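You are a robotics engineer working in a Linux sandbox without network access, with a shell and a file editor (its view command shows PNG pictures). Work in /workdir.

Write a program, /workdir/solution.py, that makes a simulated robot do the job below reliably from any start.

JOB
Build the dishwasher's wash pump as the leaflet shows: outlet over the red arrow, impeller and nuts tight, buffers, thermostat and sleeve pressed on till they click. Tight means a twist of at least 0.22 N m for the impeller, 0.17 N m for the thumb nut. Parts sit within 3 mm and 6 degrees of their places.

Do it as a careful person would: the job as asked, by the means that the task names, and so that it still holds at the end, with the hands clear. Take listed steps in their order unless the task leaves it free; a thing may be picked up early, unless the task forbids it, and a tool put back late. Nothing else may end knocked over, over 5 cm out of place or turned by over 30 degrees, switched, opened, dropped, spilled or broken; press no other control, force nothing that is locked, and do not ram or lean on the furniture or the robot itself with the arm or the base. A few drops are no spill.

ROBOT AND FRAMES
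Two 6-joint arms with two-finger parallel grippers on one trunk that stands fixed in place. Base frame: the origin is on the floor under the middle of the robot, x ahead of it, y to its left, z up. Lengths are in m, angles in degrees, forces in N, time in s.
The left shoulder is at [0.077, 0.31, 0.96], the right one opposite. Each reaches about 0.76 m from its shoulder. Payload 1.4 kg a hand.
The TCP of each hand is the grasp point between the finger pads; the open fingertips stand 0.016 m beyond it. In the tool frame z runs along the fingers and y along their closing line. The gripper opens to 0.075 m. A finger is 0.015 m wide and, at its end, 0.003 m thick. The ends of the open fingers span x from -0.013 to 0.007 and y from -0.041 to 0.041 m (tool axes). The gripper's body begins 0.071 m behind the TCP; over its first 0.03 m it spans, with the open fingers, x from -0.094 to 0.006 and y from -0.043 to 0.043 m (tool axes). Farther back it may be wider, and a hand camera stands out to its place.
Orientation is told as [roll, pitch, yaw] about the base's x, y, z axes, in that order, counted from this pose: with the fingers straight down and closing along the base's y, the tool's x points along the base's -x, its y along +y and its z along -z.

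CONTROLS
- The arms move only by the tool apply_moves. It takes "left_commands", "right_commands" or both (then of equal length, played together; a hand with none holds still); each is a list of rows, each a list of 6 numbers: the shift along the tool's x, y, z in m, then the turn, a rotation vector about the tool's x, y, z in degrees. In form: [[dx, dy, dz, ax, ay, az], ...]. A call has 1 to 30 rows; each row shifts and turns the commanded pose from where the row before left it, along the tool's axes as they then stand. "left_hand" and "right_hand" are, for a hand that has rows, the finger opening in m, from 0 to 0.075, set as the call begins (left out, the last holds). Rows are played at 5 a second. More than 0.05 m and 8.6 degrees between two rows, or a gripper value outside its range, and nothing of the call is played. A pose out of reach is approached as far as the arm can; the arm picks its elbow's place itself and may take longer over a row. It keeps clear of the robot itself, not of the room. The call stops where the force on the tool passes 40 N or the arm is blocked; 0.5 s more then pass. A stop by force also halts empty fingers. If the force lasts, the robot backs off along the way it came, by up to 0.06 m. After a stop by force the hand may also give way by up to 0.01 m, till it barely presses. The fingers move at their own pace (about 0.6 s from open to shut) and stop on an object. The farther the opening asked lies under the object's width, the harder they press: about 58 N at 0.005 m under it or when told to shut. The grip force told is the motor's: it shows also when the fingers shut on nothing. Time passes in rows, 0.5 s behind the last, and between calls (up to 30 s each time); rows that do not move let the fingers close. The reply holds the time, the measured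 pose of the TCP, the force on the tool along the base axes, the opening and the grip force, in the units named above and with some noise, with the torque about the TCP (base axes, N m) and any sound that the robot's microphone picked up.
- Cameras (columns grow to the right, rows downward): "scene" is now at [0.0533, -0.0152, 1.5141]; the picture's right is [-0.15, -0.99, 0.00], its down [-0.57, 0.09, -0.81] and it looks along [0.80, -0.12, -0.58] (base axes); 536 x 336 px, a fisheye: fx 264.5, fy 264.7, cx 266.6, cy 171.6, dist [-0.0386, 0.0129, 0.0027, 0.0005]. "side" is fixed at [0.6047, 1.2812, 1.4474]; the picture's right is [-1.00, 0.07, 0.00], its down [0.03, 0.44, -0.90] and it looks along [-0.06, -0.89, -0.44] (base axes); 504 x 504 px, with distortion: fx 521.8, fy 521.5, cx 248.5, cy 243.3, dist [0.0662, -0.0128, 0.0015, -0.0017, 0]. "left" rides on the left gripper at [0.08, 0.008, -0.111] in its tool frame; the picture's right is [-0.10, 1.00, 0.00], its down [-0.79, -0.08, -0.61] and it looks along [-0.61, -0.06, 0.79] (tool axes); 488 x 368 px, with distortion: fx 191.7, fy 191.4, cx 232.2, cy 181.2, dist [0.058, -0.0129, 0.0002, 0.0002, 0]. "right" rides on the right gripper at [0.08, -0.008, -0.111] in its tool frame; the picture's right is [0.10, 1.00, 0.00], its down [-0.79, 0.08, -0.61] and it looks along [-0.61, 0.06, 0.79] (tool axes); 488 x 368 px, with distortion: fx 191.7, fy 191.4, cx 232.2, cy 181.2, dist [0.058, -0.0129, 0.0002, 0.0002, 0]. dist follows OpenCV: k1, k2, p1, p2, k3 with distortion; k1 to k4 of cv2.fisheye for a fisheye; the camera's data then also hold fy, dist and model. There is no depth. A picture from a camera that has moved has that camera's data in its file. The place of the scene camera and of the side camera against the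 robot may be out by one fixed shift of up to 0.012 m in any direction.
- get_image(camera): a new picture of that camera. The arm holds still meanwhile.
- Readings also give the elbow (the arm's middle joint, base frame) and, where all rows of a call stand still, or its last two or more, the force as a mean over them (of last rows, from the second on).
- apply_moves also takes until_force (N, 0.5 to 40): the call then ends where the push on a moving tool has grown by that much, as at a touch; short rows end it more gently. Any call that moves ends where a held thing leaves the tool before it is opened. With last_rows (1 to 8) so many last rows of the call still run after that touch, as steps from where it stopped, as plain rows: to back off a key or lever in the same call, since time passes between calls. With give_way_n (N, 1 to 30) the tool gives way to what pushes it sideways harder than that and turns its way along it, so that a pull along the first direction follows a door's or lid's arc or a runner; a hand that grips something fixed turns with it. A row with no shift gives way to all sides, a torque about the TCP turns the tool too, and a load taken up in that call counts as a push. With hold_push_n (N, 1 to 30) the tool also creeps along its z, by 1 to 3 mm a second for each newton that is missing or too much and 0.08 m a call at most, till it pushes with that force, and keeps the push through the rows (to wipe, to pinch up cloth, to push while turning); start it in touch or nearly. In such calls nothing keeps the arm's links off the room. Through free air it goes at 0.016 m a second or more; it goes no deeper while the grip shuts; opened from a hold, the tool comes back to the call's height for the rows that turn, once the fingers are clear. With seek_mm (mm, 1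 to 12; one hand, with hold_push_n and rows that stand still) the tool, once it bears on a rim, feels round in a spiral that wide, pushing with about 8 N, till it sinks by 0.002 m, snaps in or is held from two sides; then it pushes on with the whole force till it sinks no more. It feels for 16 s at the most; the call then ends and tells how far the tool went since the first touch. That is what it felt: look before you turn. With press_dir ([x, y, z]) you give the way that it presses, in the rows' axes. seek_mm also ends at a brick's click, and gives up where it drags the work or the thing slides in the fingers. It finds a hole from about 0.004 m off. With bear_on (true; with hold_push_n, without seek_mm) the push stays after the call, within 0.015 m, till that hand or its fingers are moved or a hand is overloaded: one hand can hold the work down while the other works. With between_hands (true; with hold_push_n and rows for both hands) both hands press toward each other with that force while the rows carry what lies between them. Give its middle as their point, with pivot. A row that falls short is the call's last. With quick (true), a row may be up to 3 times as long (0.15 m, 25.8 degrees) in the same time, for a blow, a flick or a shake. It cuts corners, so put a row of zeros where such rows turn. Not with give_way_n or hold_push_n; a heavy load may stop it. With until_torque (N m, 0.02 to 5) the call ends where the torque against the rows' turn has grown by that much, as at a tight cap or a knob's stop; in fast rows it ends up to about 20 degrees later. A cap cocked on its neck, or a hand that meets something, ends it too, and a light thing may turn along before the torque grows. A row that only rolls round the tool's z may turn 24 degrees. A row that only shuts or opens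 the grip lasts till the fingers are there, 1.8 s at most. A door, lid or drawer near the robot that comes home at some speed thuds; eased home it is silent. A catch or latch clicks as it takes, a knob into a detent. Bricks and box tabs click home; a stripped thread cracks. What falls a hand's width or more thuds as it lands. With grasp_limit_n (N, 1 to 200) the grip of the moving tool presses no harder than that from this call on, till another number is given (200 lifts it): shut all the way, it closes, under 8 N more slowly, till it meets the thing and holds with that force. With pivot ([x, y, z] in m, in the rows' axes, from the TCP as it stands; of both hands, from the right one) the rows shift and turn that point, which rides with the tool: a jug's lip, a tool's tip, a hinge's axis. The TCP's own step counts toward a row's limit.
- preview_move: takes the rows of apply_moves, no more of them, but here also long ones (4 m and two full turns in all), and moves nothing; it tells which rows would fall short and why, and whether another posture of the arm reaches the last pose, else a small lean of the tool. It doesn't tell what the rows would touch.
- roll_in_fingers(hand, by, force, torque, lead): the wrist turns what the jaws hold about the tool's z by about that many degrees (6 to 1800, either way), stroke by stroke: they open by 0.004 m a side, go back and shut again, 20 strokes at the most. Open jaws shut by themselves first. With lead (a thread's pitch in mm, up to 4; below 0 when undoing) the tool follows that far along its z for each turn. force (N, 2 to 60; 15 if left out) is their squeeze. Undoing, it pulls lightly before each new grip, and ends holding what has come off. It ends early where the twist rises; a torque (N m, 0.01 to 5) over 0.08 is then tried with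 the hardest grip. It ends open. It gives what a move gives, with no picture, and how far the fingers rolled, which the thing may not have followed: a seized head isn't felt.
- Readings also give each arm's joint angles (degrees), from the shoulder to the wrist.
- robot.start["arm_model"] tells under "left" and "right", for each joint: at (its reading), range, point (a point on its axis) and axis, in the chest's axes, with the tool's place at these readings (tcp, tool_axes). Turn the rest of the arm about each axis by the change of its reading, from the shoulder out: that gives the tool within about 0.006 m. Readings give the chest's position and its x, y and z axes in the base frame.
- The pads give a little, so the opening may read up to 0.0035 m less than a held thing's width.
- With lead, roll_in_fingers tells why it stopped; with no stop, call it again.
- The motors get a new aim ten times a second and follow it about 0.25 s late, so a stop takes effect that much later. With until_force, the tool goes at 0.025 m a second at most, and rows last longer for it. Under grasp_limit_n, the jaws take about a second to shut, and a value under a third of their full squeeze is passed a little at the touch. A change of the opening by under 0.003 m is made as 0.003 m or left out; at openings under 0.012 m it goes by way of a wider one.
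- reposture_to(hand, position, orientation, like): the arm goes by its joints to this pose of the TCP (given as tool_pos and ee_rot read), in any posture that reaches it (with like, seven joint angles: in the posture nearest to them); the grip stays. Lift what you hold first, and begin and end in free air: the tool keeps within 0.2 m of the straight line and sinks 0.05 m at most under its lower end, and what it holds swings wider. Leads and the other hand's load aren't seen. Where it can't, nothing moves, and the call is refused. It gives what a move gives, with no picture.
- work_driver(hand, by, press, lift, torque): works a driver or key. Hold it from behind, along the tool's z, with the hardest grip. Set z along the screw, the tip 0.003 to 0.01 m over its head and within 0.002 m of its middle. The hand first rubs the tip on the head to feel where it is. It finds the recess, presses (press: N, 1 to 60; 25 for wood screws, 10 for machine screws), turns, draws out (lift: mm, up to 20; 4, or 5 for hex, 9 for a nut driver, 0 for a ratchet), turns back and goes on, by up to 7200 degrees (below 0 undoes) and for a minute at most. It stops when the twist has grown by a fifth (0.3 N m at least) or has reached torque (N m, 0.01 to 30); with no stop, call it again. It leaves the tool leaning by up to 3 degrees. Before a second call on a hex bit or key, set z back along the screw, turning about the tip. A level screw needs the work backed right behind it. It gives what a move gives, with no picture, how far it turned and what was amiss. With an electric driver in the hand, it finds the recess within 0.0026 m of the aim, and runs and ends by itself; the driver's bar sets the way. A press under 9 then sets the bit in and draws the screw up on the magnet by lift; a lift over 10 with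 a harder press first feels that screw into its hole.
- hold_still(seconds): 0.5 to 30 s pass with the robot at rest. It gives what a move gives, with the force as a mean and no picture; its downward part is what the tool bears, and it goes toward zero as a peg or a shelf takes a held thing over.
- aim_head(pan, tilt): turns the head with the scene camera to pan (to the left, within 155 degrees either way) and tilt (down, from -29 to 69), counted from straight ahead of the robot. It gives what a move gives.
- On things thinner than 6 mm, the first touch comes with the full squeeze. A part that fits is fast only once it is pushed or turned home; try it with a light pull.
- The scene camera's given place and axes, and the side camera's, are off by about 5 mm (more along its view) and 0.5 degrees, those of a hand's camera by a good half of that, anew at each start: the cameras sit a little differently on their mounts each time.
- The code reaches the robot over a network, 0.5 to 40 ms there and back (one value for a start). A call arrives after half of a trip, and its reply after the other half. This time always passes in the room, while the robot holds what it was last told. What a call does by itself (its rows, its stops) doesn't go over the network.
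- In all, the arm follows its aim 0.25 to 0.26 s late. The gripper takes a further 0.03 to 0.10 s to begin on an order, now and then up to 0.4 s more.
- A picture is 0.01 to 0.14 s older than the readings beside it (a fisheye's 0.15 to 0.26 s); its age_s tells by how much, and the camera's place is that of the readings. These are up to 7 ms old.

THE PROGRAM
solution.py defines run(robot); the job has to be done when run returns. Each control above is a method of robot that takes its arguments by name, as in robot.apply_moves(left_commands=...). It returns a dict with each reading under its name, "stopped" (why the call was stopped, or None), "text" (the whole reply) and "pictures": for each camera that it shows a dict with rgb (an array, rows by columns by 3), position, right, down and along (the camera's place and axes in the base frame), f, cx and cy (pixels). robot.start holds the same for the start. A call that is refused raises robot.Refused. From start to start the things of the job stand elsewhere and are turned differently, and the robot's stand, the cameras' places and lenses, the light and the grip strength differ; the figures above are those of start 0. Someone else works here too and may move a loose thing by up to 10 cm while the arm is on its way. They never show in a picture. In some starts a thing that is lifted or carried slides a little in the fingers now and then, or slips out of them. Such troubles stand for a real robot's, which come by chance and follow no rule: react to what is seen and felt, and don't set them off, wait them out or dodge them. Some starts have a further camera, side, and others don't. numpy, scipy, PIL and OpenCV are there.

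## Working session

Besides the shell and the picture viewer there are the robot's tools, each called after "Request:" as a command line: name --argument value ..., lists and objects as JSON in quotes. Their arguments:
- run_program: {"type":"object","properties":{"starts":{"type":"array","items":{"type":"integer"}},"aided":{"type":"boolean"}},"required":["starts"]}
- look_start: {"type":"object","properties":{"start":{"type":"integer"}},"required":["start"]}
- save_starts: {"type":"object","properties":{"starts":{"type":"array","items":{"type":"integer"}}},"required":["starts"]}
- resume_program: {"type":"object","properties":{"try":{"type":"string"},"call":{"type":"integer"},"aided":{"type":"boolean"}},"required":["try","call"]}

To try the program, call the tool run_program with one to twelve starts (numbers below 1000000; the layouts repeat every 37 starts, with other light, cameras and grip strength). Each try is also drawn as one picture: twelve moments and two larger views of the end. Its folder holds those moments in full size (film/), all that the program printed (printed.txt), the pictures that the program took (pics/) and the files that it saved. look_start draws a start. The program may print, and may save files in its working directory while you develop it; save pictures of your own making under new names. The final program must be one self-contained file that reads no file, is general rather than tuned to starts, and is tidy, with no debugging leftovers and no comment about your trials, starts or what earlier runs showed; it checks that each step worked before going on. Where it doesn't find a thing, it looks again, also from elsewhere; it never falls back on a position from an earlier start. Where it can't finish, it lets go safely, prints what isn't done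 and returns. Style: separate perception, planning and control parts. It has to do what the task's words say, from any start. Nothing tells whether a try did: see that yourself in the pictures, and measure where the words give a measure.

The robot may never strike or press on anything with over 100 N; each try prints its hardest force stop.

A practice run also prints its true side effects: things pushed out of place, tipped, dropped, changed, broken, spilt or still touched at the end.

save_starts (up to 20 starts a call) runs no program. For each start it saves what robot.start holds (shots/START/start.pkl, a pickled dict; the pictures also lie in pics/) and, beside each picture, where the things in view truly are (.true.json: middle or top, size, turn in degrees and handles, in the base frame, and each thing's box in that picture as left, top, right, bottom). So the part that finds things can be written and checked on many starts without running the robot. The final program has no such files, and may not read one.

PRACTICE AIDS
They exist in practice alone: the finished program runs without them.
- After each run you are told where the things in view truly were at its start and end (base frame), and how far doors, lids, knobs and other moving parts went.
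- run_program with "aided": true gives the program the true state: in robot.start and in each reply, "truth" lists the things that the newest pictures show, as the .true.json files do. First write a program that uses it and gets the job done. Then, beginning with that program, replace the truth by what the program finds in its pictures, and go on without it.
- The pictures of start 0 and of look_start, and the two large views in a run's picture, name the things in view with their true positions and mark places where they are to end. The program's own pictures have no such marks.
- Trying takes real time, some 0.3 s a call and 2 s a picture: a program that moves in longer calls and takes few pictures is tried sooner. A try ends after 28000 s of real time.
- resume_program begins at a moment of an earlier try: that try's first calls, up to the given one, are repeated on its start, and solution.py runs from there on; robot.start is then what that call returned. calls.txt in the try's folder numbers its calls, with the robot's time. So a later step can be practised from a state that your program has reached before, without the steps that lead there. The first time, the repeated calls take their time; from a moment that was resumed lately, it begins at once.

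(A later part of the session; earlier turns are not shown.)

```bash
cd /workdir; cat src/i_skills.py
```

```text
# =============================================================================================
# Skills: taking, threading, pressing and screwing
# =============================================================================================

LEADING = {'housing': 41.}  # height on a part of the holes that are threaded, if not at its foot
FIRM_PUSH = 34.  # N as read, for what has to click
SNUG = .17  # N m as read, from which a thread no longer runs freely
TIGHT = {'impeller': .22, 'nut': .17}  # N m
FRICTION_TORQUE = .16  # N m that the arm's friction may add to a reading


def threading_height(seat):
    """The height under which a part counts as threaded; a long way down is tried out farther."""
    return seat.gate - (3.2 if seat.gate < 25 else 9)


class Builder(Mover):
    """What the hands do with the parts."""

    def __init__(self, robot):
        super().__init__(robot)
        self.origins = {}  # where on the bench each part was last taken up

    def approach(self, side, thing, grip, opening, leeway=1.):
        """Brings the fingers down to a pose on a thing that rests somewhere.
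        False if the thing turns out to lie elsewhere."""
        world, planned, merit = self.world, self.world.pose(thing), 0

        def miss(height):
            goal = raised(world.pose(thing) @ grip, height)
            return difference(goal @ pose(PINCH), self.tool(side) @ pose(PINCH))

        def correct(height, tries, free):
            urge = np.zeros(6)
            for _ in range(tries):
                twist = miss(height) * (1, 1, 1, free, free, 0)
                if norm(twist[:2]) < leeway and abs(twist[2]) < 1:
                    break
                self.creep(side, transform(self.tool(side), PINCH), twist + urge, free=free)
                stuck = abs(miss(height)) > .7 * abs(twist)
                urge[:3] = np.clip((urge + .7 * miss(height)) * stuck * (not free), -6, 6)[:3]

        top = transform(planned, thing.shape.cloud)[:, 2].max()
        clear = max(top + 6 - transform(planned @ grip, PINCH)[2], 9)
        for height, move in ((max(HOVER, clear + 9), self.go), (clear, self.slide)):
            move(side, raised(world.pose(thing) @ grip, height), opening=opening)
            merit = max(merit, self.look(side, thing).get(thing, 0))
            moved = difference(world.pose(thing), planned) if thing.parent else np.full(6, np.inf)
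            if norm(moved[:3]) > 12 or norm(moved[3:]) > 15 * DEG or thing is world.motor and merit < SEEN:
                return False
        if merit < GONE:
            return False
        correct(clear - 2, 3, True)
        if leeway < 1:
            self.look(side, thing)
            correct(clear - 4, 3, True)
            correct(max(clear - 8, 0), 1, False)
        if miss(0)[2] < -3:
            self.slide(side, pose(miss(0)[:3]) @ self.tool(side), .5, free=False)
        leeway = 1.5
        correct(0, 4, False)
        note('at grip', thing.name, miss(0)[:3], miss(0)[3:] / DEG)
        if miss(0)[2] < -3 or norm(miss(0)[:2]) > 3.5:
            thing.fallen = True
            raise Trouble('the fingers do not get to the %s' % thing.name)
        return True

    def pick(self, side, thing, grip):
        """Takes hold of a thing that rests somewhere. False if it turns out to lie elsewhere."""
        hold = hold_for(thing.name, self.world.pose(thing))
        if not self.approach(side, thing, grip, opening_for(hold), min(1., (opening_for(hold) - hold.width) / 6)):
            return False
        if thing.parent is self.world.bench:
            self.origins[thing] = thing.local
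        self.take_hold(side, thing)
        return True

    def nip(self, side, hold):
        """Closes the fingers just a little into a piece of rubber; returns their opening."""
        asked = wanted = hold.width - hold.nip
        for retry in range(6):
            if retry:
                self.rig.grip(side, hold.width + 3.5)
            width = self.rig.grip(side, asked, hold.squeeze)
            note('nip', asked, width, self.rig.reply[side + '_finger_force'])
            if abs(width - wanted) < 1:
                break
            asked += .5 * np.sign(wanted - width)
        return width

    def take_hold(self, side, thing):
        """Shuts the fingers on a thing, which centres it between them."""
        world, hand, hold = self.world, self.world.hands[side], hold_for(thing.name, self.world.pose(thing))
        width = self.nip(side, hold) if hold.nip else self.rig.grip(side, 0, hold.squeeze)
        note('gripped', thing.name, width, self.rig.reply[side + '_finger_force'])
        if not max(hold.width - 7, 1) < width < hold.width + 3:
            self.rig.grip(side, opening_for(hold))
            thing.fallen = True
            raise Trouble('the fingers did not close on the %s' % thing.name)
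        hand.width = width
        world.attach(thing, hand)
        world.loosen(thing, np.r_[.4, 2, .2, np.array([2, .5, 2]) * DEG], 6 * DEG)
        if hold.nip:
            thing.shape = thing.shape.squashed(thing.local[1, :3], width / hold.width)
        axis = thing.local[:3, 2]
        level = rotation(np.cross(axis, axis * (1, 0, 1)))
        aside = hold.aside * np.sign(thing.local[1, 3])
        goal = pose(thing.local[:3, 3] * (1, 0, 1) + Y * aside, level @ thing.local[:3, :3])
        world.constrain(thing, hand, goal, [1, 3 if abs(axis[2]) > abs(axis[0]) else 5],
                        np.array([.2 + .02 * hold.aside, (.5 + .05 * hold.aside) * DEG]))

    def check_hold(self, side, thing, merit=1.):
        """The fingers shut when a part slips out; a lightly nipped one has to be seen."""
        hand = self.world.hands[side]
        if hand.opening < hand.width - 3 or HOLDS[thing.name].nip and merit < GONE * .7:
            raise Slipped('the %s slipped out of the fingers' % thing.name)

    def let_go(self, side, thing, seat):
        """Opens the fingers and leaves a thing where it is on its seat."""
        self.rig.grip(side, min(self.world.hands[side].opening + 10, FULL_OPENING))
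        self.leave(thing, seat)

    def leave(self, thing, seat):
        """From now on a thing rests on its seat."""
        world = self.world
        world.attach(thing, seat.base)
        if seat.base is world.bench:
            world.loosen(thing, spread(1, 4, 5, 1))
            world.constrain(thing, seat.base, seat.local, [2, 3, 4], spread(0, .2, .3, 0)[2:5])
        else:
            world.loosen(thing, spread(1.5, 1, 3, .5))
            goal = raised(self.as_turned(thing, seat).local, self.height(thing, seat))
            world.constrain(thing, seat.base, goal, [0, 1, 3, 4], spread(.8, 0, 1.5, 0)[[0, 1, 3, 4]])

    def as_turned(self, thing, seat):
        """Of a seat's equivalent turns, the one that a thing has now."""
        spin = bearing((inverse(seat.local) @ self.world.relative(thing, seat.base))[:, 0])
        if thing.shape.folds:
            spin = wrap(spin * thing.shape.folds) / -thing.shape.folds + spin
        return seat._replace(local=seat.local @ turned(Z * spin))

    def offset(self, thing, seat, height=0.):
        """The twist that would bring a thing to this height over its seat, and the point on the
        thing for which it is told."""
        lead = pose(Z * LEADING.get(thing.name, 0))
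        here = self.world.pose(thing) @ lead
        goal = self.world.pose(seat.base) @ self.as_turned(thing, seat).local
        return difference(raised(goal, height) @ lead, here), here[:3, 3]

    def height(self, thing, seat):
        return -self.offset(thing, seat)[0][2]

    def threaded(self, thing, seat):
        """Is a thing on its way down its seat, so that it can't fall off?"""
        twist = self.offset(thing, seat)[0]
        return (norm(twist[:2]) < 5 and norm(twist[3:]) < 15 * DEG
                and -6 < -twist[2] < (seat.clear if seat.drop else threading_height(seat) + 1))

    def tool_over(self, thing, seat, height):
        """The pose of the hand that holds a thing at this height over its seat."""
        return raised(self.world.pose(seat.base) @ seat.local, height) @ inverse(thing.local)

    def lookout_for(self, side, thing, seat, elsewhere=False):
        """Where the other hand can watch a held thing go onto its seat; None if nowhere."""
        tools = [self.tool_over(thing, seat, height) for height in (seat.gate + 3, 0, seat.clear + HOVER)]
        tools += [self.tool_over(thing, seat._replace(local=seat.local @ turned(Z * share * seat.twist)), 0)
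                  for share in (.5, 1)]
        return self.planner.lookout(OTHER[side], thing, tools, elsewhere)

    def bring(self, side, thing, seat):
        """Carries a held thing over its seat, with the other hand's camera placed to watch.
        True if the motor shows there, or what has been fitted to it."""
        world, other = self.world, OTHER[side]
        lookout = self.lookout_for(side, thing, seat)
        goals = {side: self.tool_over(thing, seat, seat.clear + 20)}
        if lookout is None or rows_between(lookout, self.tool(other)) > .01:
            goals[other] = self.parking(other) if lookout is None else lookout
        self.go_both(goals)
        self.check_hold(side, thing)
        world.loosen(thing, SLIDE)
        seen = [self.look(camera, thing, world.motor) for camera in SIGN if self.planner.in_sight(camera, thing)]
        self.check_hold(side, thing, max((merits.get(thing, 0) for merits in seen), default=1))
        twist = self.offset(thing, seat, seat.clear + 20)[0]
        pump = [merits[member] for merits in seen for member in world.family(world.motor)
                if member in merits and member.shape.radius > 30]
        note('brought', twist[:3], twist[3:] / DEG, [fmt(m.get(thing, -1)) for m in seen], [fmt(m) for m in pump])
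        if norm(twist[3:]) > 12 * DEG or norm(twist[:3]) > 15:
            raise Trouble('the %s has shifted in the fingers' % thing.name)
        return max(pump, default=1) > GONE

    def steer(self, side, thing, seat, height, free=False):
        """One small move of a held thing toward a height on its seat's axis; how far it is left
        off that axis."""
        radius = 56. * bool(thing.shape.folds and seat.gate)
        twist, point = self.offset(thing, seat, height)
        twist[2] = min(twist[2], max(twist[2] - 1, 0))
        self.creep(side, point, twist, radius, free)
        self.check_hold(side, thing)
        twist = self.offset(thing, seat)[0]
        note('steer', height, 'h', -twist[2], twist[:2], twist[3:] / DEG, self.rig.force(side))
        return np.hypot(norm(twist[:2]), radius * twist[5])

    def sink(self, side, thing, seat, goal, stride, beyond=4.):
        """Lets a held thing down to a height, in strides so short that the soft arm presses only
        lightly on what stops it. True if it got there."""
        aim = height = self.height(thing, seat)
        while height > goal:
            aim = max(min(aim, height) - stride, goal - beyond, height - max(stride, 5))
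            self.steer(side, thing, seat, aim, free=beyond < 2)
            before, height = height, self.height(thing, seat)
            if height > max(before - .5, goal) and before - aim > min(beyond, 4) - .1:
                return False
        return True

    def align(self, side, thing, seat):
        """Brings a held thing exactly onto its seat's axis, a little over the gate."""
        self.sink(side, thing, seat, seat.gate + 9.5, 14, 1.5)
        for height, leeway in ((seat.gate + 5, .6), (seat.gate + 2.2, .3)):
            self.world.loosen(thing, SLIDE / 4)
            self.watch(thing)
            for _ in range(4):
                if self.steer(side, thing, seat, height, free=True) < leeway:
                    break

    def wiggle(self, side, thing, seat, reach):
        """Rubs a held thing to and fro on what it has caught on, till it sinks. True if it did."""
        start, pull = self.height(thing, seat), 1.2
        lead = transform(thing.local, Z * LEADING.get(thing.name, 0))
        for k in range(12):
            target = polar(reach * (.6 + k / 28), 2.6 * k)
            way = (target + self.offset(thing, seat)[0][:3]) * (1, 1, 0)
            way /= norm(way) + 1e-9
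            swing = turned(Z * .4 * DEG * reach * np.sin(1.7 * k) * bool(thing.shape.folds))
            turn = self.as_turned(thing, seat)
            tool = self.tool_over(thing, turn._replace(local=turn.local @ swing), start - 1.5)
            self.push(side, pose(target) @ tool, way * pull - Z * 2, lead)
            self.check_hold(side, thing)
            twist = self.offset(thing, seat)[0]
            note('wiggle', k, 'h', -twist[2], 'at', -twist[:2], 'for', target[:2], 'pull', pull, self.rig.force(side))
            if -twist[2] < start - 2.2:
                return True
            pull = np.clip(pull + .3 * (target + twist[:3]) @ way, 0, 4)
        return False

    def thread(self, side, thing, seat):
        """Gets a held thing onto or into what begins at its seat's gate."""
        for reach in (1.6, 2.2, 1.6, 3.):
            self.align(side, thing, seat)
            for rubbed in (False, True):
                if (self.sink(side, thing, seat, seat.gate - 3.2, 2.5)
                        and self.sink(side, thing, seat, threading_height(seat), 5)):
                    if rubbed or norm(self.offset(thing, seat)[0][:2]) > 2.5:
                        self.world.loosen(thing, SLIDE)
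                        self.watch(thing)
                    if self.threaded(thing, seat):
                        note('THREADED', thing.name)
                        return
                if not self.wiggle(side, thing, seat, reach):
                    break
            self.rig.ease(side)
            self.lift(side, max(seat.gate + 10 - self.height(thing, seat), 10), .5)
            self.look_anew(side, thing, seat)
        raise Trouble('the %s does not go on' % thing.name)

    def look_anew(self, side, thing, seat):
        """Doubts how a thing sits in the fingers, and has the other hand look from a new side."""
        self.world.loosen(thing, SLIDE * 3)
        self.watch(thing)
        lookout = self.lookout_for(side, thing, seat, elsewhere=True)
        path = None if lookout is None else self.planner.route(OTHER[side], lookout)
        if path is not None:
            self.rig.glide({OTHER[side]: path})
            self.watch(thing)

    def run_down(self, side, thing, seat, loose):
        """Lets a threaded part down as far as it goes; a `loose` one must get to its seat."""
        stride = 5 if HOLDS[thing.name].nip else 8
        for _ in range(4):
            if (self.sink(side, thing, seat, 1.2, stride) or not loose or self.height(thing, seat) < 3.7
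                    or not self.wiggle(side, thing, seat, 1.6)):
                break
        note('down', self.height(thing, seat))

    def press(self, side, point, most, way=12.):
        """Pushes down at a point of the tool, harder and harder till something clicks, the push
        reaches so many newtons, or the tool has come to rest beyond the expected way."""
        rig, start, clicks, force, felt, depth = self.rig, self.tool(side), self.rig.clicks, 3., 0., 0.
        if self.planner.arms_gap(side, pushing_aim(side, rig.arms[side].q, most)) < 2 * ARM_GAP + 10:
            self.park(OTHER[side])
        while max(force, felt) < most and rig.clicks == clicks:
            self.push(side, raised(start, -depth - 1.5), -Z * force, point)
            before, depth = depth, max(start[2, 3] - self.tool(side)[2, 3], 0)
            felt, room = norm(rig.force(side)), LONGEST_LEAD / rig.arms[side].lead() - 1
            if way + force / 6 < depth < before + 1.5 or depth > way + 10 or room < .03:
                break
            note('press', force, rig.force(side), difference(self.tool(side), start)[:3], difference(self.tool(side), start)[3:] / DEG)
            force += min(np.clip((most + 2 - felt) / 3, 1, 3.5 if depth < before + 3 else 1), room * force)
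        rig.ease(side)
        note('eased', rig.force(side))

    def poke(self, thing, spots, opening, most):
        """Presses on a part with the fingertips."""
        plan = self.planner.touch(thing, spots, opening, most)
        if plan is None:
            raise Trouble('the fingers find no way to the %s' % thing.name)
        note('poke', thing.name, plan.side, 'lean', tilt_of(-plan.grip) / DEG)
        side = plan.side
        if self.approach(side, thing, raised(plan.grip, 2.5), opening and opening + 7, .7):
            if opening:
                self.rig.grip(side, opening)
            for depth in (0, 1.5, 3, 4.5):
                here, goal = (tool @ pose(TOE) for tool in (self.tool(side), self.world.pose(thing) @ plan.grip))
                twist = difference(raised(goal, -depth), here) * (1, 1, 1, 0, 0, 0)
                note('feel', depth, twist[:3], self.rig.force(side))
                if depth and twist[2] < -3:
                    break
                self.creep(side, here[:3, 3], twist, free=False)
            self.press(side, TOE, most)
            self.world.loosen(thing, spread(.3, 3, 2, 0))
        return side

    def turn(self, side, path, force):
        """Follows the joint path of a turn while pushing down; the torque that is left at its end."""
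        arm = self.rig.arms[side]
        aims = arm.aims_along(path)[0]
        pushing = [aim + lead_for(side, q, -Z * force, PINCH) for q, aim in zip(path, aims)]
        self.rig.play({side: pushing + aims[-1:]}, quick=True)
        return self.rig.twist(side)

    def screw(self, side, thing, seat):
        """Screws a held part on, stroke by stroke, and tightens it. The squeeze is such that the
        fingers slip before the thread comes to harm. The hand ends up holding the part."""
        world, rig = self.world, self.rig
        seat, grip = self.as_turned(thing, seat), inverse(thing.local)

        def tool_at(angle, height):
            return raised(world.pose(seat.base) @ seat.local @ turned(Z * angle), height) @ grip

        def arc(start, end, height):
            return [world.joints_for(side, tool_at(start + share * (end - start), height))[0]
                    for share in stations(abs(end - start) / (2.9 * ROW_TURN))]

        low, high = self.planner.twist_range(side, thing, tool_at)
        note('range', low / DEG, high / DEG, 'lean', tilt_of(-self.tool(side)) / DEG)
        if high - low < 35 * DEG:
            raise Trouble('the hand has no room to turn the %s' % thing.name)
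        if min(self.planner.arms_gap(side, q) for q in arc(low, high, 0)) < self.planner.arm_gap:
            self.park(OTHER[side])
        angle, total, strokes, snug_turn, torques = 0., 0., 0, 0., [0., 0.]
        while min(torques[-2:]) < TIGHT[thing.name] + FRICTION_TORQUE:
            if total > 4500 * DEG:
                raise Trouble('the %s does not get tight' % thing.name)
            if angle < low + 5 * DEG:
                if strokes % 3 == 0:
                    self.look(side, thing)
                self.leave(thing, seat)
                rig.glide({side: [rig.arms[side].q] * 2 + arc(angle, high, self.height(thing, seat))},
                          opening=HOLDS[thing.name].width + 9, quick=True)
                self.take_hold(side, thing)
                angle, strokes = high, strokes + 1
            height = self.height(thing, seat)
            snug = (max(torques[-2:]) > SNUG or len(torques) < 4) and height < 3.5
            longest = (15 if snug else 95 if height < 2 else 360) * DEG
            step = (angle - low) / np.ceil((angle - low) / longest)
            try:
                torques.append(self.turn(side, arc(angle, angle - step, height - .5), 2.5 * (not snug)))
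            except Slipped:
                rig.grip(side, opening_for(HOLDS[thing.name]))
                world.put(thing, seat.base, raised(seat.local, height), spread(.5, 1, .5, 0))
                raise
            angle, total, snug_turn = angle - step, total + step, snug_turn + step * snug
            note('tighten' if snug else 'turn', total / DEG, 'h', self.height(thing, seat), 'tq', rig.reply[side + '_torque'], 'lag', difference(tool_at(angle, 0), self.tool(side))[[0, 1, 5]] / (1, 1, DEG), 'w', world.hands[side].opening, rig.reply[side + '_finger_force'], true_of(thing))
            if snug_turn > 240 * DEG and np.mean(torques[-8:]) > TIGHT[thing.name] + FRICTION_TORQUE / 2:
                break
        rig.ease(side)

    def drag(self, side, place):
        """Slides the held motor over the mat to a place, pulling as hard as that takes, and
        upward as well to ease its friction."""
        start = self.tool(side)
        way = (place - self.world.place(self.world.motor)) * (1, 1, 0)
        along, pull, done = way / norm(way), 9., 0.
        for _ in range(40):
            if done > norm(way) - 4 or pull > 19:
                break
            ahead = min(done + 10, norm(way))
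            self.push(side, pose(along * ahead) @ start, (along + .7 * Z) * pull, PINCH)
            done = (self.tool(side) - start)[:3, 3] @ along
            pull += np.clip(.2 * (ahead - done), -2, 1.5)
        note('dragged', done, norm(way), pull)
        self.push(side, pose(along * done) @ start, 0 * X, PINCH)

    def put_down(self, side, thing, seat):
        """Sets a held thing down on the bench."""
        self.go(side, self.tool_over(thing, seat, 18))
        self.check_hold(side, thing)
        self.look(side, thing)
        self.sink(side, thing, seat, -1, 6, 3)
        self.rig.ease(side)
        self.let_go(side, thing, seat)
        there = self.world.pose(self.world.bench) @ seat.local
        toppling = rest_tilt(thing.name, tilt_of(there)) - tilt_of(there)
        if thing.name in TIPPED and (is_tipped(there) or abs(toppling) > 4 * DEG):
            rest = turned(polar(toppling, bearing(there[:, 2]) + 90 * DEG)) @ there
            middle = transform(self.world.pose(thing), thing.shape.middle)
            self.world.lay(thing, self.world.set_over(thing, rest, middle), spread(4, .4, 1, 6))
            thing.fallen = True
        self.lift(side, hover_for(thing.name))
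        self.look(side, thing)
```

```bash
cd /workdir; cat src/j_job.py; cat src/dev.py; cat x9.py
```

```text
# =============================================================================================
# The job
# =============================================================================================

# A step of the leaflet: the part, what it sits on and where, the heights over that place at
# which it is threaded and at which it is clear of everything, and how it is made fast.
# When all three nuts are on, the first two are gone over again.
Step = namedtuple('Step', 'part base place gate clear fixing', defaults=(0., None))
STEPS = [Step('buffer', 'motor', (*pin, BASE_TOP), 12.3, fixing='click') for pin in PINS] + [
    Step('capacitor', 'motor', (*CUP, BASE_TOP), 20.8),
    Step('slinger', 'motor', (0, 0, 52), 50.7),
    Step('seal plate', 'motor', (0, 0, 62), 66.1),
    Step('seal seat', 'motor', (0, 0, 66.5), 36.2),
    Step('spring seal', 'motor', (0, 0, 78.5), 24.2, fixing='push'),
    Step('impeller', 'motor', (0, 0, 92.5), 10.2, fixing='thread'),
    Step('gasket', 'seal plate', (0, 0, 4.5), 9., 44., 'stretch'),
    Step('heater tube', 'seal plate', (0, 0, 4.5), 9.5, 44.),
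    Step('guide ring', 'heater tube', (0, 0, 22.5), 21.),
    Step('housing', 'motor', (0, 0, 70.5), 17.6, 58.),
] + [Step('nut', 'motor', (*stud, 118), 10.1, fixing='thread') for stud in STUDS + STUDS[:2]] + [
    Step('thermostat', 'housing', (*SOCKET, 52), 9.1, fixing='click'),
    Step('sleeve', 'housing', (0, 0, 47), 27., fixing='click'),
    Step('clamp ring', 'sleeve', (0, 0, 3.5), 36.1),
]
# Where the fingertips press on a part that has to go further down, and how far apart they are.
Poke = namedtuple('Poke', 'height opening radius', defaults=(0., 0.))
POKES = {'buffer': Poke(19.6), 'thermostat': Poke(27), 'sleeve': Poke(3.5, 38.5),
         'slinger': Poke(3, 16.5), 'gasket': Poke(4, radius=43.7)}
ATTEMPTS = 12
WORK_PLACE = (390., 0, TABLE_HEIGHT)  # where both arms reach the motor well
MAT = np.array([(-115., -40, 0), (0, 40, 0)])  # the motor's places on its mat, in the bench's frame


class Job(Builder):
    """The steps of the leaflet, each checked, and tried again where it has not worked."""

    def __init__(self, robot):
        super().__init__(robot)
        self.fitted, self.tight = [], set()

    def loose(self, name):
        return [part for part in self.world.found() if part.name == name and part not in self.fitted]

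    def set_up(self):
        """Finds everything, and draws the motor nearer if the arms would hardly reach it."""
        world = self.world
        self.find_bench()
        self.survey(lambda: all(part.parent is not None for part in world.parts))
        place = np.clip(transform(inverse(world.pose(world.bench)), WORK_PLACE), *MAT)
        for _ in range(4):
            seat = Seat(world.bench, pose(place, world.motor.local[:3, :3]))
            if norm(difference(seat.local, world.motor.local)[:2]) < 25:
                break
            try:
                plan = self.planner.transfer(world.motor, world.pose(world.motor), seat)
                if plan is None:
                    break
                if self.pick(plan.side, world.motor, plan.grip):
                    self.drag(plan.side, transform(world.pose(world.bench), place))
                    self.leave_motor(plan.side, seat)
                else:
                    self.find_motor()
            except Trouble as trouble:
                note('TROUBLE', trouble)
                for side in SIGN:
                    self.leave_motor(side, seat)
                self.find_motor()

    def leave_motor(self, side, seat):
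        motor = self.world.motor
        if self.held(side) is motor:
            self.let_go(side, motor, seat)
            self.world.constrain(motor, seat.base, seat.local, [2, 3, 4], spread(0, .05, .02, 0)[2:5])
            self.world.loosen(motor, spread(2, 0, 0, 3))
        self.rise(side)
        self.look(side, motor)

    def rise(self, side):
        """Takes a hand up off whatever it is near."""
        if Obstacles(self.world).gap(self.tool(side), *self.planner.body(side)) < 20:
            self.lift(side, 60)

    def seat_for(self, step):
        base = next(thing for thing in [self.world.motor] + self.fitted if thing.name == step.base)
        return Seat(base, pose(step.place), step.gate, max(step.gate, step.clear),
                    -90 * DEG * (step.fixing == 'thread'), (step.gate + 2) * (step.fixing == 'stretch'),
                    FIRM_PUSH * (step.fixing in ('click', 'push')))

    def choose(self, name, seat):
        """The next move toward having a part of this kind on its seat: a thing and the plan for it.
        The part may have to be righted, or go by way of a free place, or have a neighbour moved."""
        world, planner = self.world, self.planner
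        things = sorted(self.loose(name), key=lambda thing: (
            thing.fallen, round(tilt_of(thing.local) / .3), norm(world.place(thing)[:2])))
        for thing in things:
            if thing.fallen and name in TIPPED and thing.parent is world.bench:
                self.examine(thing)
            if thing.parent is None:
                raise Trouble('the %s is not where it seemed to be' % name)
            if name in TIPPED and is_tipped(thing.local):
                plan = planner.righting(thing)
            else:
                plan = planner.transfer(thing, world.pose(thing), seat) or planner.detour(thing, seat)
            if plan:
                return thing, plan
        for move in filter(None, map(planner.clearing, things)):
            return move
        if things:
            raise Trouble('no hand can bring the %s to its place' % name)
        for part in world.parts:
            part.fallen |= part.parent is None
        raise Lost('the %s is not to be found' % name)

    def seat_to_suit(self, side, thing, seat):
        """The turn of a seat that suits the way in which a part sits in the hand."""
        chosen = self.planner.placing(side, thing.name, inverse(thing.local), seat, Obstacles(self.world))[1]
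        if chosen is None:
            raise Trouble('the %s sits badly in the fingers' % thing.name)
        return chosen

    def fetch(self, name, seat):
        """Takes up a part; returns the hand, the part and the turn of the seat that suits the grip."""
        world = self.world
        for side in SIGN:
            thing = self.held(side)
            if thing and thing.name == name:
                return side, thing, self.seat_to_suit(side, thing, seat)
            if thing:
                self.put_away(side, thing)
        for _ in range(7):
            self.survey(lambda: self.loose(name))
            thing, plan = self.choose(name, seat)
            side, height = plan.side, 35 if thing.parent is world.bench else seat.clear + 15
            note('plan', name, side, plan.score, plan.seat.base.name, 'lean', tilt_of(-plan.grip) / DEG)
            if not self.pick(side, thing, plan.grip):
                self.rise(side)
                self.look(side, thing, seek=True)
                continue
            self.lift(side, height)
            self.check_hold(side, thing)
            world.loosen(thing, SLIDE)
            self.check_hold(side, thing, self.look(side, thing).get(thing, 1))
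            note('in hand', difference(thing.local, inverse(plan.grip))[:3], difference(thing.local, inverse(plan.grip))[3:] / DEG)
            if plan.seat.base is world.bench:
                self.put_down(side, thing, plan.seat)
            elif rows_between(thing.local, inverse(plan.grip)) < .4:
                return side, thing, plan.seat
            else:
                return side, thing, self.seat_to_suit(side, thing, seat)
        raise Trouble('the %s could not be taken up' % name)

    def put_away(self, side, thing):
        """Sets a held part down at a free place, or where it came from, as gently as the hand can."""
        world, planner = self.world, self.planner
        spots, grip = planner.places_near_arm(side, thing, 10), inverse(thing.local)
        opening = min(world.hands[side].opening + 10, FULL_OPENING)
        if thing in self.origins:
            spots.append(transform(world.pose(world.bench) @ self.origins[thing], thing.shape.middle))
            spots[-1][2] = world.support_height(spots[-1])
        for _, release in releases(thing.name, grip, opening, rest_tilts(thing.name))[:4]:
            seat = planner.setting_down(side, grip, opening, release, spots, Obstacles(world))[1]
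            if seat:
                return self.put_down(side, thing, seat)
        raise Trouble('there is no place to set the %s down' % thing.name)

    def still_holds(self, side, thing):
        hand = self.world.hands[side]
        if hand.opening < hand.width - 3:
            return False
        self.world.loosen(thing, SLIDE)
        return self.look(side, thing).get(thing, 0) > GONE * .7 or not HOLDS[thing.name].nip

    def recover(self, trouble, seat):
        """Empties the hands and takes them up, so that the step can be tried again. A part that
        only seemed to have slipped stays in the hand."""
        world, dropped = self.world, []
        self.planner.arm_gap += 10 * isinstance(trouble, Crowded)
        for side in SIGN:
            thing, hand = self.held(side), world.hands[side]
            if thing and self.threaded(thing, seat):
                self.rig.ease(side)
                self.let_go(side, thing, seat)
                world.loosen(thing, spread(0, 1 + .5 * max(self.height(thing, seat), 0), 0, 0))
            elif thing and not self.still_holds(side, thing):
                dropped.append((thing, world.place(thing)))
                world.lose(thing)
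            elif thing and isinstance(trouble, Slipped):
                return
            elif thing:
                self.rise(side)
                self.put_away(side, thing)
            self.rise(side)
        for thing, site in dropped:
            self.search(thing, site, seat)
        self.find_motor()

    def spots_on(self, thing):
        """Points to press on, with headings for the hand. A ring is pressed where it is highest."""
        height, _, radius = POKES[thing.name]
        if not radius:
            return [(Z * height, heading, 0) for heading in HEADINGS]
        there, points = self.world.pose(thing), ring(radius, height, 24)
        return [(point, bearing(there[:3, :3] @ (point * (1, 1, 0))) + way * 90 * DEG, 2 * there[2, :3] @ point)
                for point in points for way in (1, -1)]

    def drive_home(self, side, thing, seat, fixing, attempt):
        """Takes a held part the rest of its way, makes it fast, and lets go of it."""
        foot = thing.local[:3, 3]
        if fixing == 'stretch':
            self.align(side, thing, seat)
        else:
            if not self.threaded(thing, seat):
                self.thread(side, thing, seat)
            self.run_down(side, thing, seat, loose=fixing is None)
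        if fixing == 'thread':
            self.screw(side, thing, seat)
            self.tight.add(thing)
        elif fixing == 'click' and tilt_of(-self.tool(side)) < 50 * DEG and not HOLDS[thing.name].aside:
            self.press(side, foot, FIRM_PUSH)
        elif fixing == 'push':
            self.press(side, foot, FIRM_PUSH, self.height(thing, seat) - 2)
        elif fixing != 'stretch':
            self.press(side, foot, min(3.5 + 6 * attempt, 16))
        self.let_go(side, thing, seat)
        self.world.loosen(thing, spread(0, 1 + .5 * max(self.height(thing, seat), 0), 0, 0))

    def sits_well(self, side, thing, seat, leeway):
        """Takes the hand away and looks whether a part is on its seat."""
        merit = 0
        for height in (25, max(35, thing.shape.height - 10)):
            self.lift(side, height)
            merit = max(merit, self.watch(thing))
        for camera in (side, OTHER[side]):
            if merit < GONE:
                merit = self.inspect(camera, thing, 200.)
        if merit < GONE:
            self.search(thing, self.world.place(thing), seat)
            if thing.parent is not seat.base:
                return False
        twist = self.offset(thing, seat)[0]
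        note('RESULT', thing.name, 'merit', merit, -twist[:3], twist[3:] / DEG, 'z', self.world.relative(thing, self.world.motor)[2, 3], true_of(thing))
        return max(norm(twist[:2]) - 1, abs(twist[2]), norm(twist[3:]) * thing.shape.radius) < leeway

    def attempt(self, step, seat, count):
        """Does what is still missing of a step; returns the hand that worked and the part."""
        world = self.world
        thing = next((part for part in self.loose(step.part) if self.threaded(part, seat)), None)
        if thing is None:
            side, thing, seat = self.fetch(step.part, seat)
            if not self.bring(side, thing, seat):
                self.find_motor()
                self.bring(side, thing, self.seat_to_suit(side, thing, seat))
            self.drive_home(side, thing, seat, step.fixing, 0)
        elif step.part in POKES and not (step.part in ('buffer', 'thermostat') and count % 2):
            most = FIRM_PUSH if step.fixing == 'click' else min(6 + 4 * count, 22)
            side = self.poke(thing, self.spots_on(thing), POKES[step.part].opening, most)
        else:
            plan = self.planner.transfer(thing, world.pose(thing), seat)
            if plan is None or not self.pick(plan.side, thing, plan.grip):
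                raise Trouble('the %s cannot be taken hold of again' % step.part)
            side = plan.side
            self.drive_home(side, thing, seat, step.fixing, count)
        return side, thing

    def carry_out(self, step):
        world, seat, clicks = self.world, self.seat_for(step), self.rig.clicks
        self.planner.arm_gap, trouble, last_trouble = ARM_GAP, None, None
        for part in [part for part in self.fitted if part.name == step.part and self.threaded(part, seat)]:
            self.fitted.remove(part)
            self.tight.discard(part)
        for count in range(ATTEMPTS):
            try:
                if trouble:
                    self.recover(trouble, seat)
                trouble = None
                side, thing = self.attempt(step, seat, count)
                fast = {'click': self.rig.clicks > clicks, 'thread': thing in self.tight}.get(step.fixing, True)
                if self.sits_well(side, thing, seat, 4 if step.fixing in ('click', 'thread') else 2.4) and fast:
                    self.fitted.append(thing)
                    world.loosen(world.motor, spread(.2, 0, 0, .1))
                    return
            except Trouble as new_trouble:
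                note('TROUBLE', new_trouble)
                if isinstance(new_trouble, Lost) and isinstance(last_trouble, Lost):
                    raise
                trouble = last_trouble = new_trouble
        raise Trouble(str(trouble or 'the %s does not get home' % step.part))

    def withdraw(self, seat):
        """Lets go of what is held, as safely as can be, and parks both hands."""
        for _ in range(3):
            with contextlib.suppress(Trouble):
                return self.recover(None, seat)
        for side in SIGN:
            with contextlib.suppress(Trouble):
                if self.held(side):
                    self.let_down(side, self.held(side))
                self.rise(side)
                self.park(side)

    def let_down(self, side, thing):
        """Lowers a held thing onto whatever is under it, and lets go."""
        world = self.world
        there = world.set_over(thing, world.pose(thing), transform(world.pose(thing), thing.shape.middle))
        seat = Seat(world.bench, inverse(world.pose(world.bench)) @ there)
        with contextlib.suppress(Trouble):
            self.sink(side, thing, seat, -1, 6, 3)
        self.rig.ease(side)
        self.let_go(side, thing, seat)


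def run(robot):
    job, left = Job(robot), list(STEPS)
    try:
        job.set_up()
        while left:
            job.carry_out(left[0])
            left.pop(0)
        job.go_both({side: job.parking(side) for side in SIGN})
        print('The pump is assembled.')
    except Exception as trouble:
        print('Stopped:', trouble)
        print('Not done:', ', '.join(step.part for step in left) or 'parking the hands')
        job.withdraw(job.seat_for((left or STEPS)[0]))


import pickle,time,os,traceback
np.set_printoptions(precision=2,suppress=True,linewidth=220)
DEV={'robot':None,'notes':None}
class Rec:
    def __init__(s,robot):
        s.robot=robot;s.start=robot.start;s.Refused=robot.Refused;s.f=open('log.pkl','wb');s.n=0;s.t=time.time();s.clock=robot.start.get('clock',0)
        pickle.dump(('start',{},robot.start),s.f);DEV.update(robot=s,notes=open('notes.txt','w'),looks=open('looks.pkl','wb'))
    def __getattr__(s,name):
        def call(**kw):
            r=getattr(s.robot,name)(**kw);s.n+=1;pickle.dump((name,kw,r),s.f);s.f.flush();s.clock=r.get('clock',s.clock)
            if s.clock>2700: raise RuntimeError('time is up')
            T={}
            for t in r.get('truth') or []: T.setdefault(TRUE_NAMES.get(t['name'],t['name']),[]).append(t)
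            if T: DEV['truth']={**({'motor':DEV['truth']['motor']} if 'motor' in DEV.get('truth',{}) else {}),**T}
            for k,v in r.items():
                if 'sound' in k or 'heard' in k or 'micro' in k or 'leaves' in k or 'slip' in k: note('SOUND',k,v)
            return r
        return call
def fmt(x):
    if isinstance(x,(float,np.floating)): return f'{x:.2f}'
    if isinstance(x,dict): return '{'+' '.join(f'{getattr(k,"name",k)}:{fmt(v)}' for k,v in x.items())+'}'
    return str(x)
def note(*a):
    if DEV['notes']: DEV['notes'].write(f"{DEV['robot'].n:4d} {DEV['robot'].clock:6.1f} "+' '.join(map(fmt,a))+'\n');DEV['notes'].flush()
def all_nodes(w): return [w.bench,*w.hands.values(),*w.cameras.values(),*w.things,w.floor]
def dump_world(w,kind=np.float64):
    N=all_nodes(w);ix=lambda n:None if n is None else N.index(n)
    return dict(state=w.state.copy(),cov=w.covariance.astype(kind),nodes=[(ix(n.parent),n.local,n.misses) if isinstance(n,Node) else (n.q,n.sense,n.opening) for n in N[:-1]])
def load_world(w,d):
    N=all_nodes(w);w.state=d['state'].copy();w.covariance=d['cov'].astype(float);w.known={}
    for n,x in zip(N,d['nodes']):
        if isinstance(n,Node): n.parent,n.local,n.misses=None if x[0] is None else N[x[0]],x[1],x[2]
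        else: n.q,n.sense,n.opening=x
_update=Finder.update
def _logged(self,wanted=()):
    if not DEV['notes']: return _update(self,wanted)
    w=self.world;a=dump_world(w,np.float32);m=_update(self,wanted);b=dump_world(w);b['cov']=None
    pickle.dump((DEV['robot'].n,self.view.camera.name,[w.things.index(t) for t in wanted],a,b),DEV['looks']);DEV['looks'].flush()
    note('look',self.view.camera.name,{t:m.get(t,-1.) for t in wanted});return m
Finder.update=_logged
TRUE_NAMES={'wash motor':'motor','slinger ring':'slinger','housing gasket':'gasket','pump housing':'housing','motor capacitor':'capacitor','thumb nut':'nut','inlet sleeve':'sleeve','rubber buffer':'buffer'}
def true_of(thing):
    T=DEV.get('truth') or {};m=T.get('motor')
    if not m: return ''
    R=rotation(Z*(m[0]['yaw']+90)*DEG);o=np.array(m[0]['centre'])*1000;o[2]=740
    L=[((np.array(t['centre'])*1000-o)@R,t) for t in T.get(thing.name,[])]
    if not L: return 'TRUE none'
    w=DEV['world'];c,t=min(L,key=lambda l:norm(l[0]-w.relative(thing,w.motor)[:3,3]))
    return f"TRUE {c[:2].round(1)} z {t['foot_top_z'][0]*1000-740:.0f}..{t['foot_top_z'][1]*1000-740:.0f} yaw {t['yaw']-m[0]['yaw']:.1f} tilt {t['tilt']} myaw {m[0]['yaw']}"
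def run(robot):
    robot=Rec(robot);job=Job(robot);w=DEV['world']=job.world
    try:
        job.set_up();note('motor now',w.place(w.motor))
        for k,step in enumerate(STEPS):
            note('STEP',k,step.part,time.time()-robot.t,time.process_time())
            try: job.carry_out(step)
            except Trouble as e:
                note('FAILED',k,e);print('FAILED',k,e);job.withdraw(job.seat_for(step))
                if step.part in ('seal plate','housing','heater tube','sleeve'): break
        job.go_both({side:job.parking(side) for side in SIGN})
    except Exception: note(traceback.format_exc())
    note('END',time.time()-robot.t,time.process_time())
```

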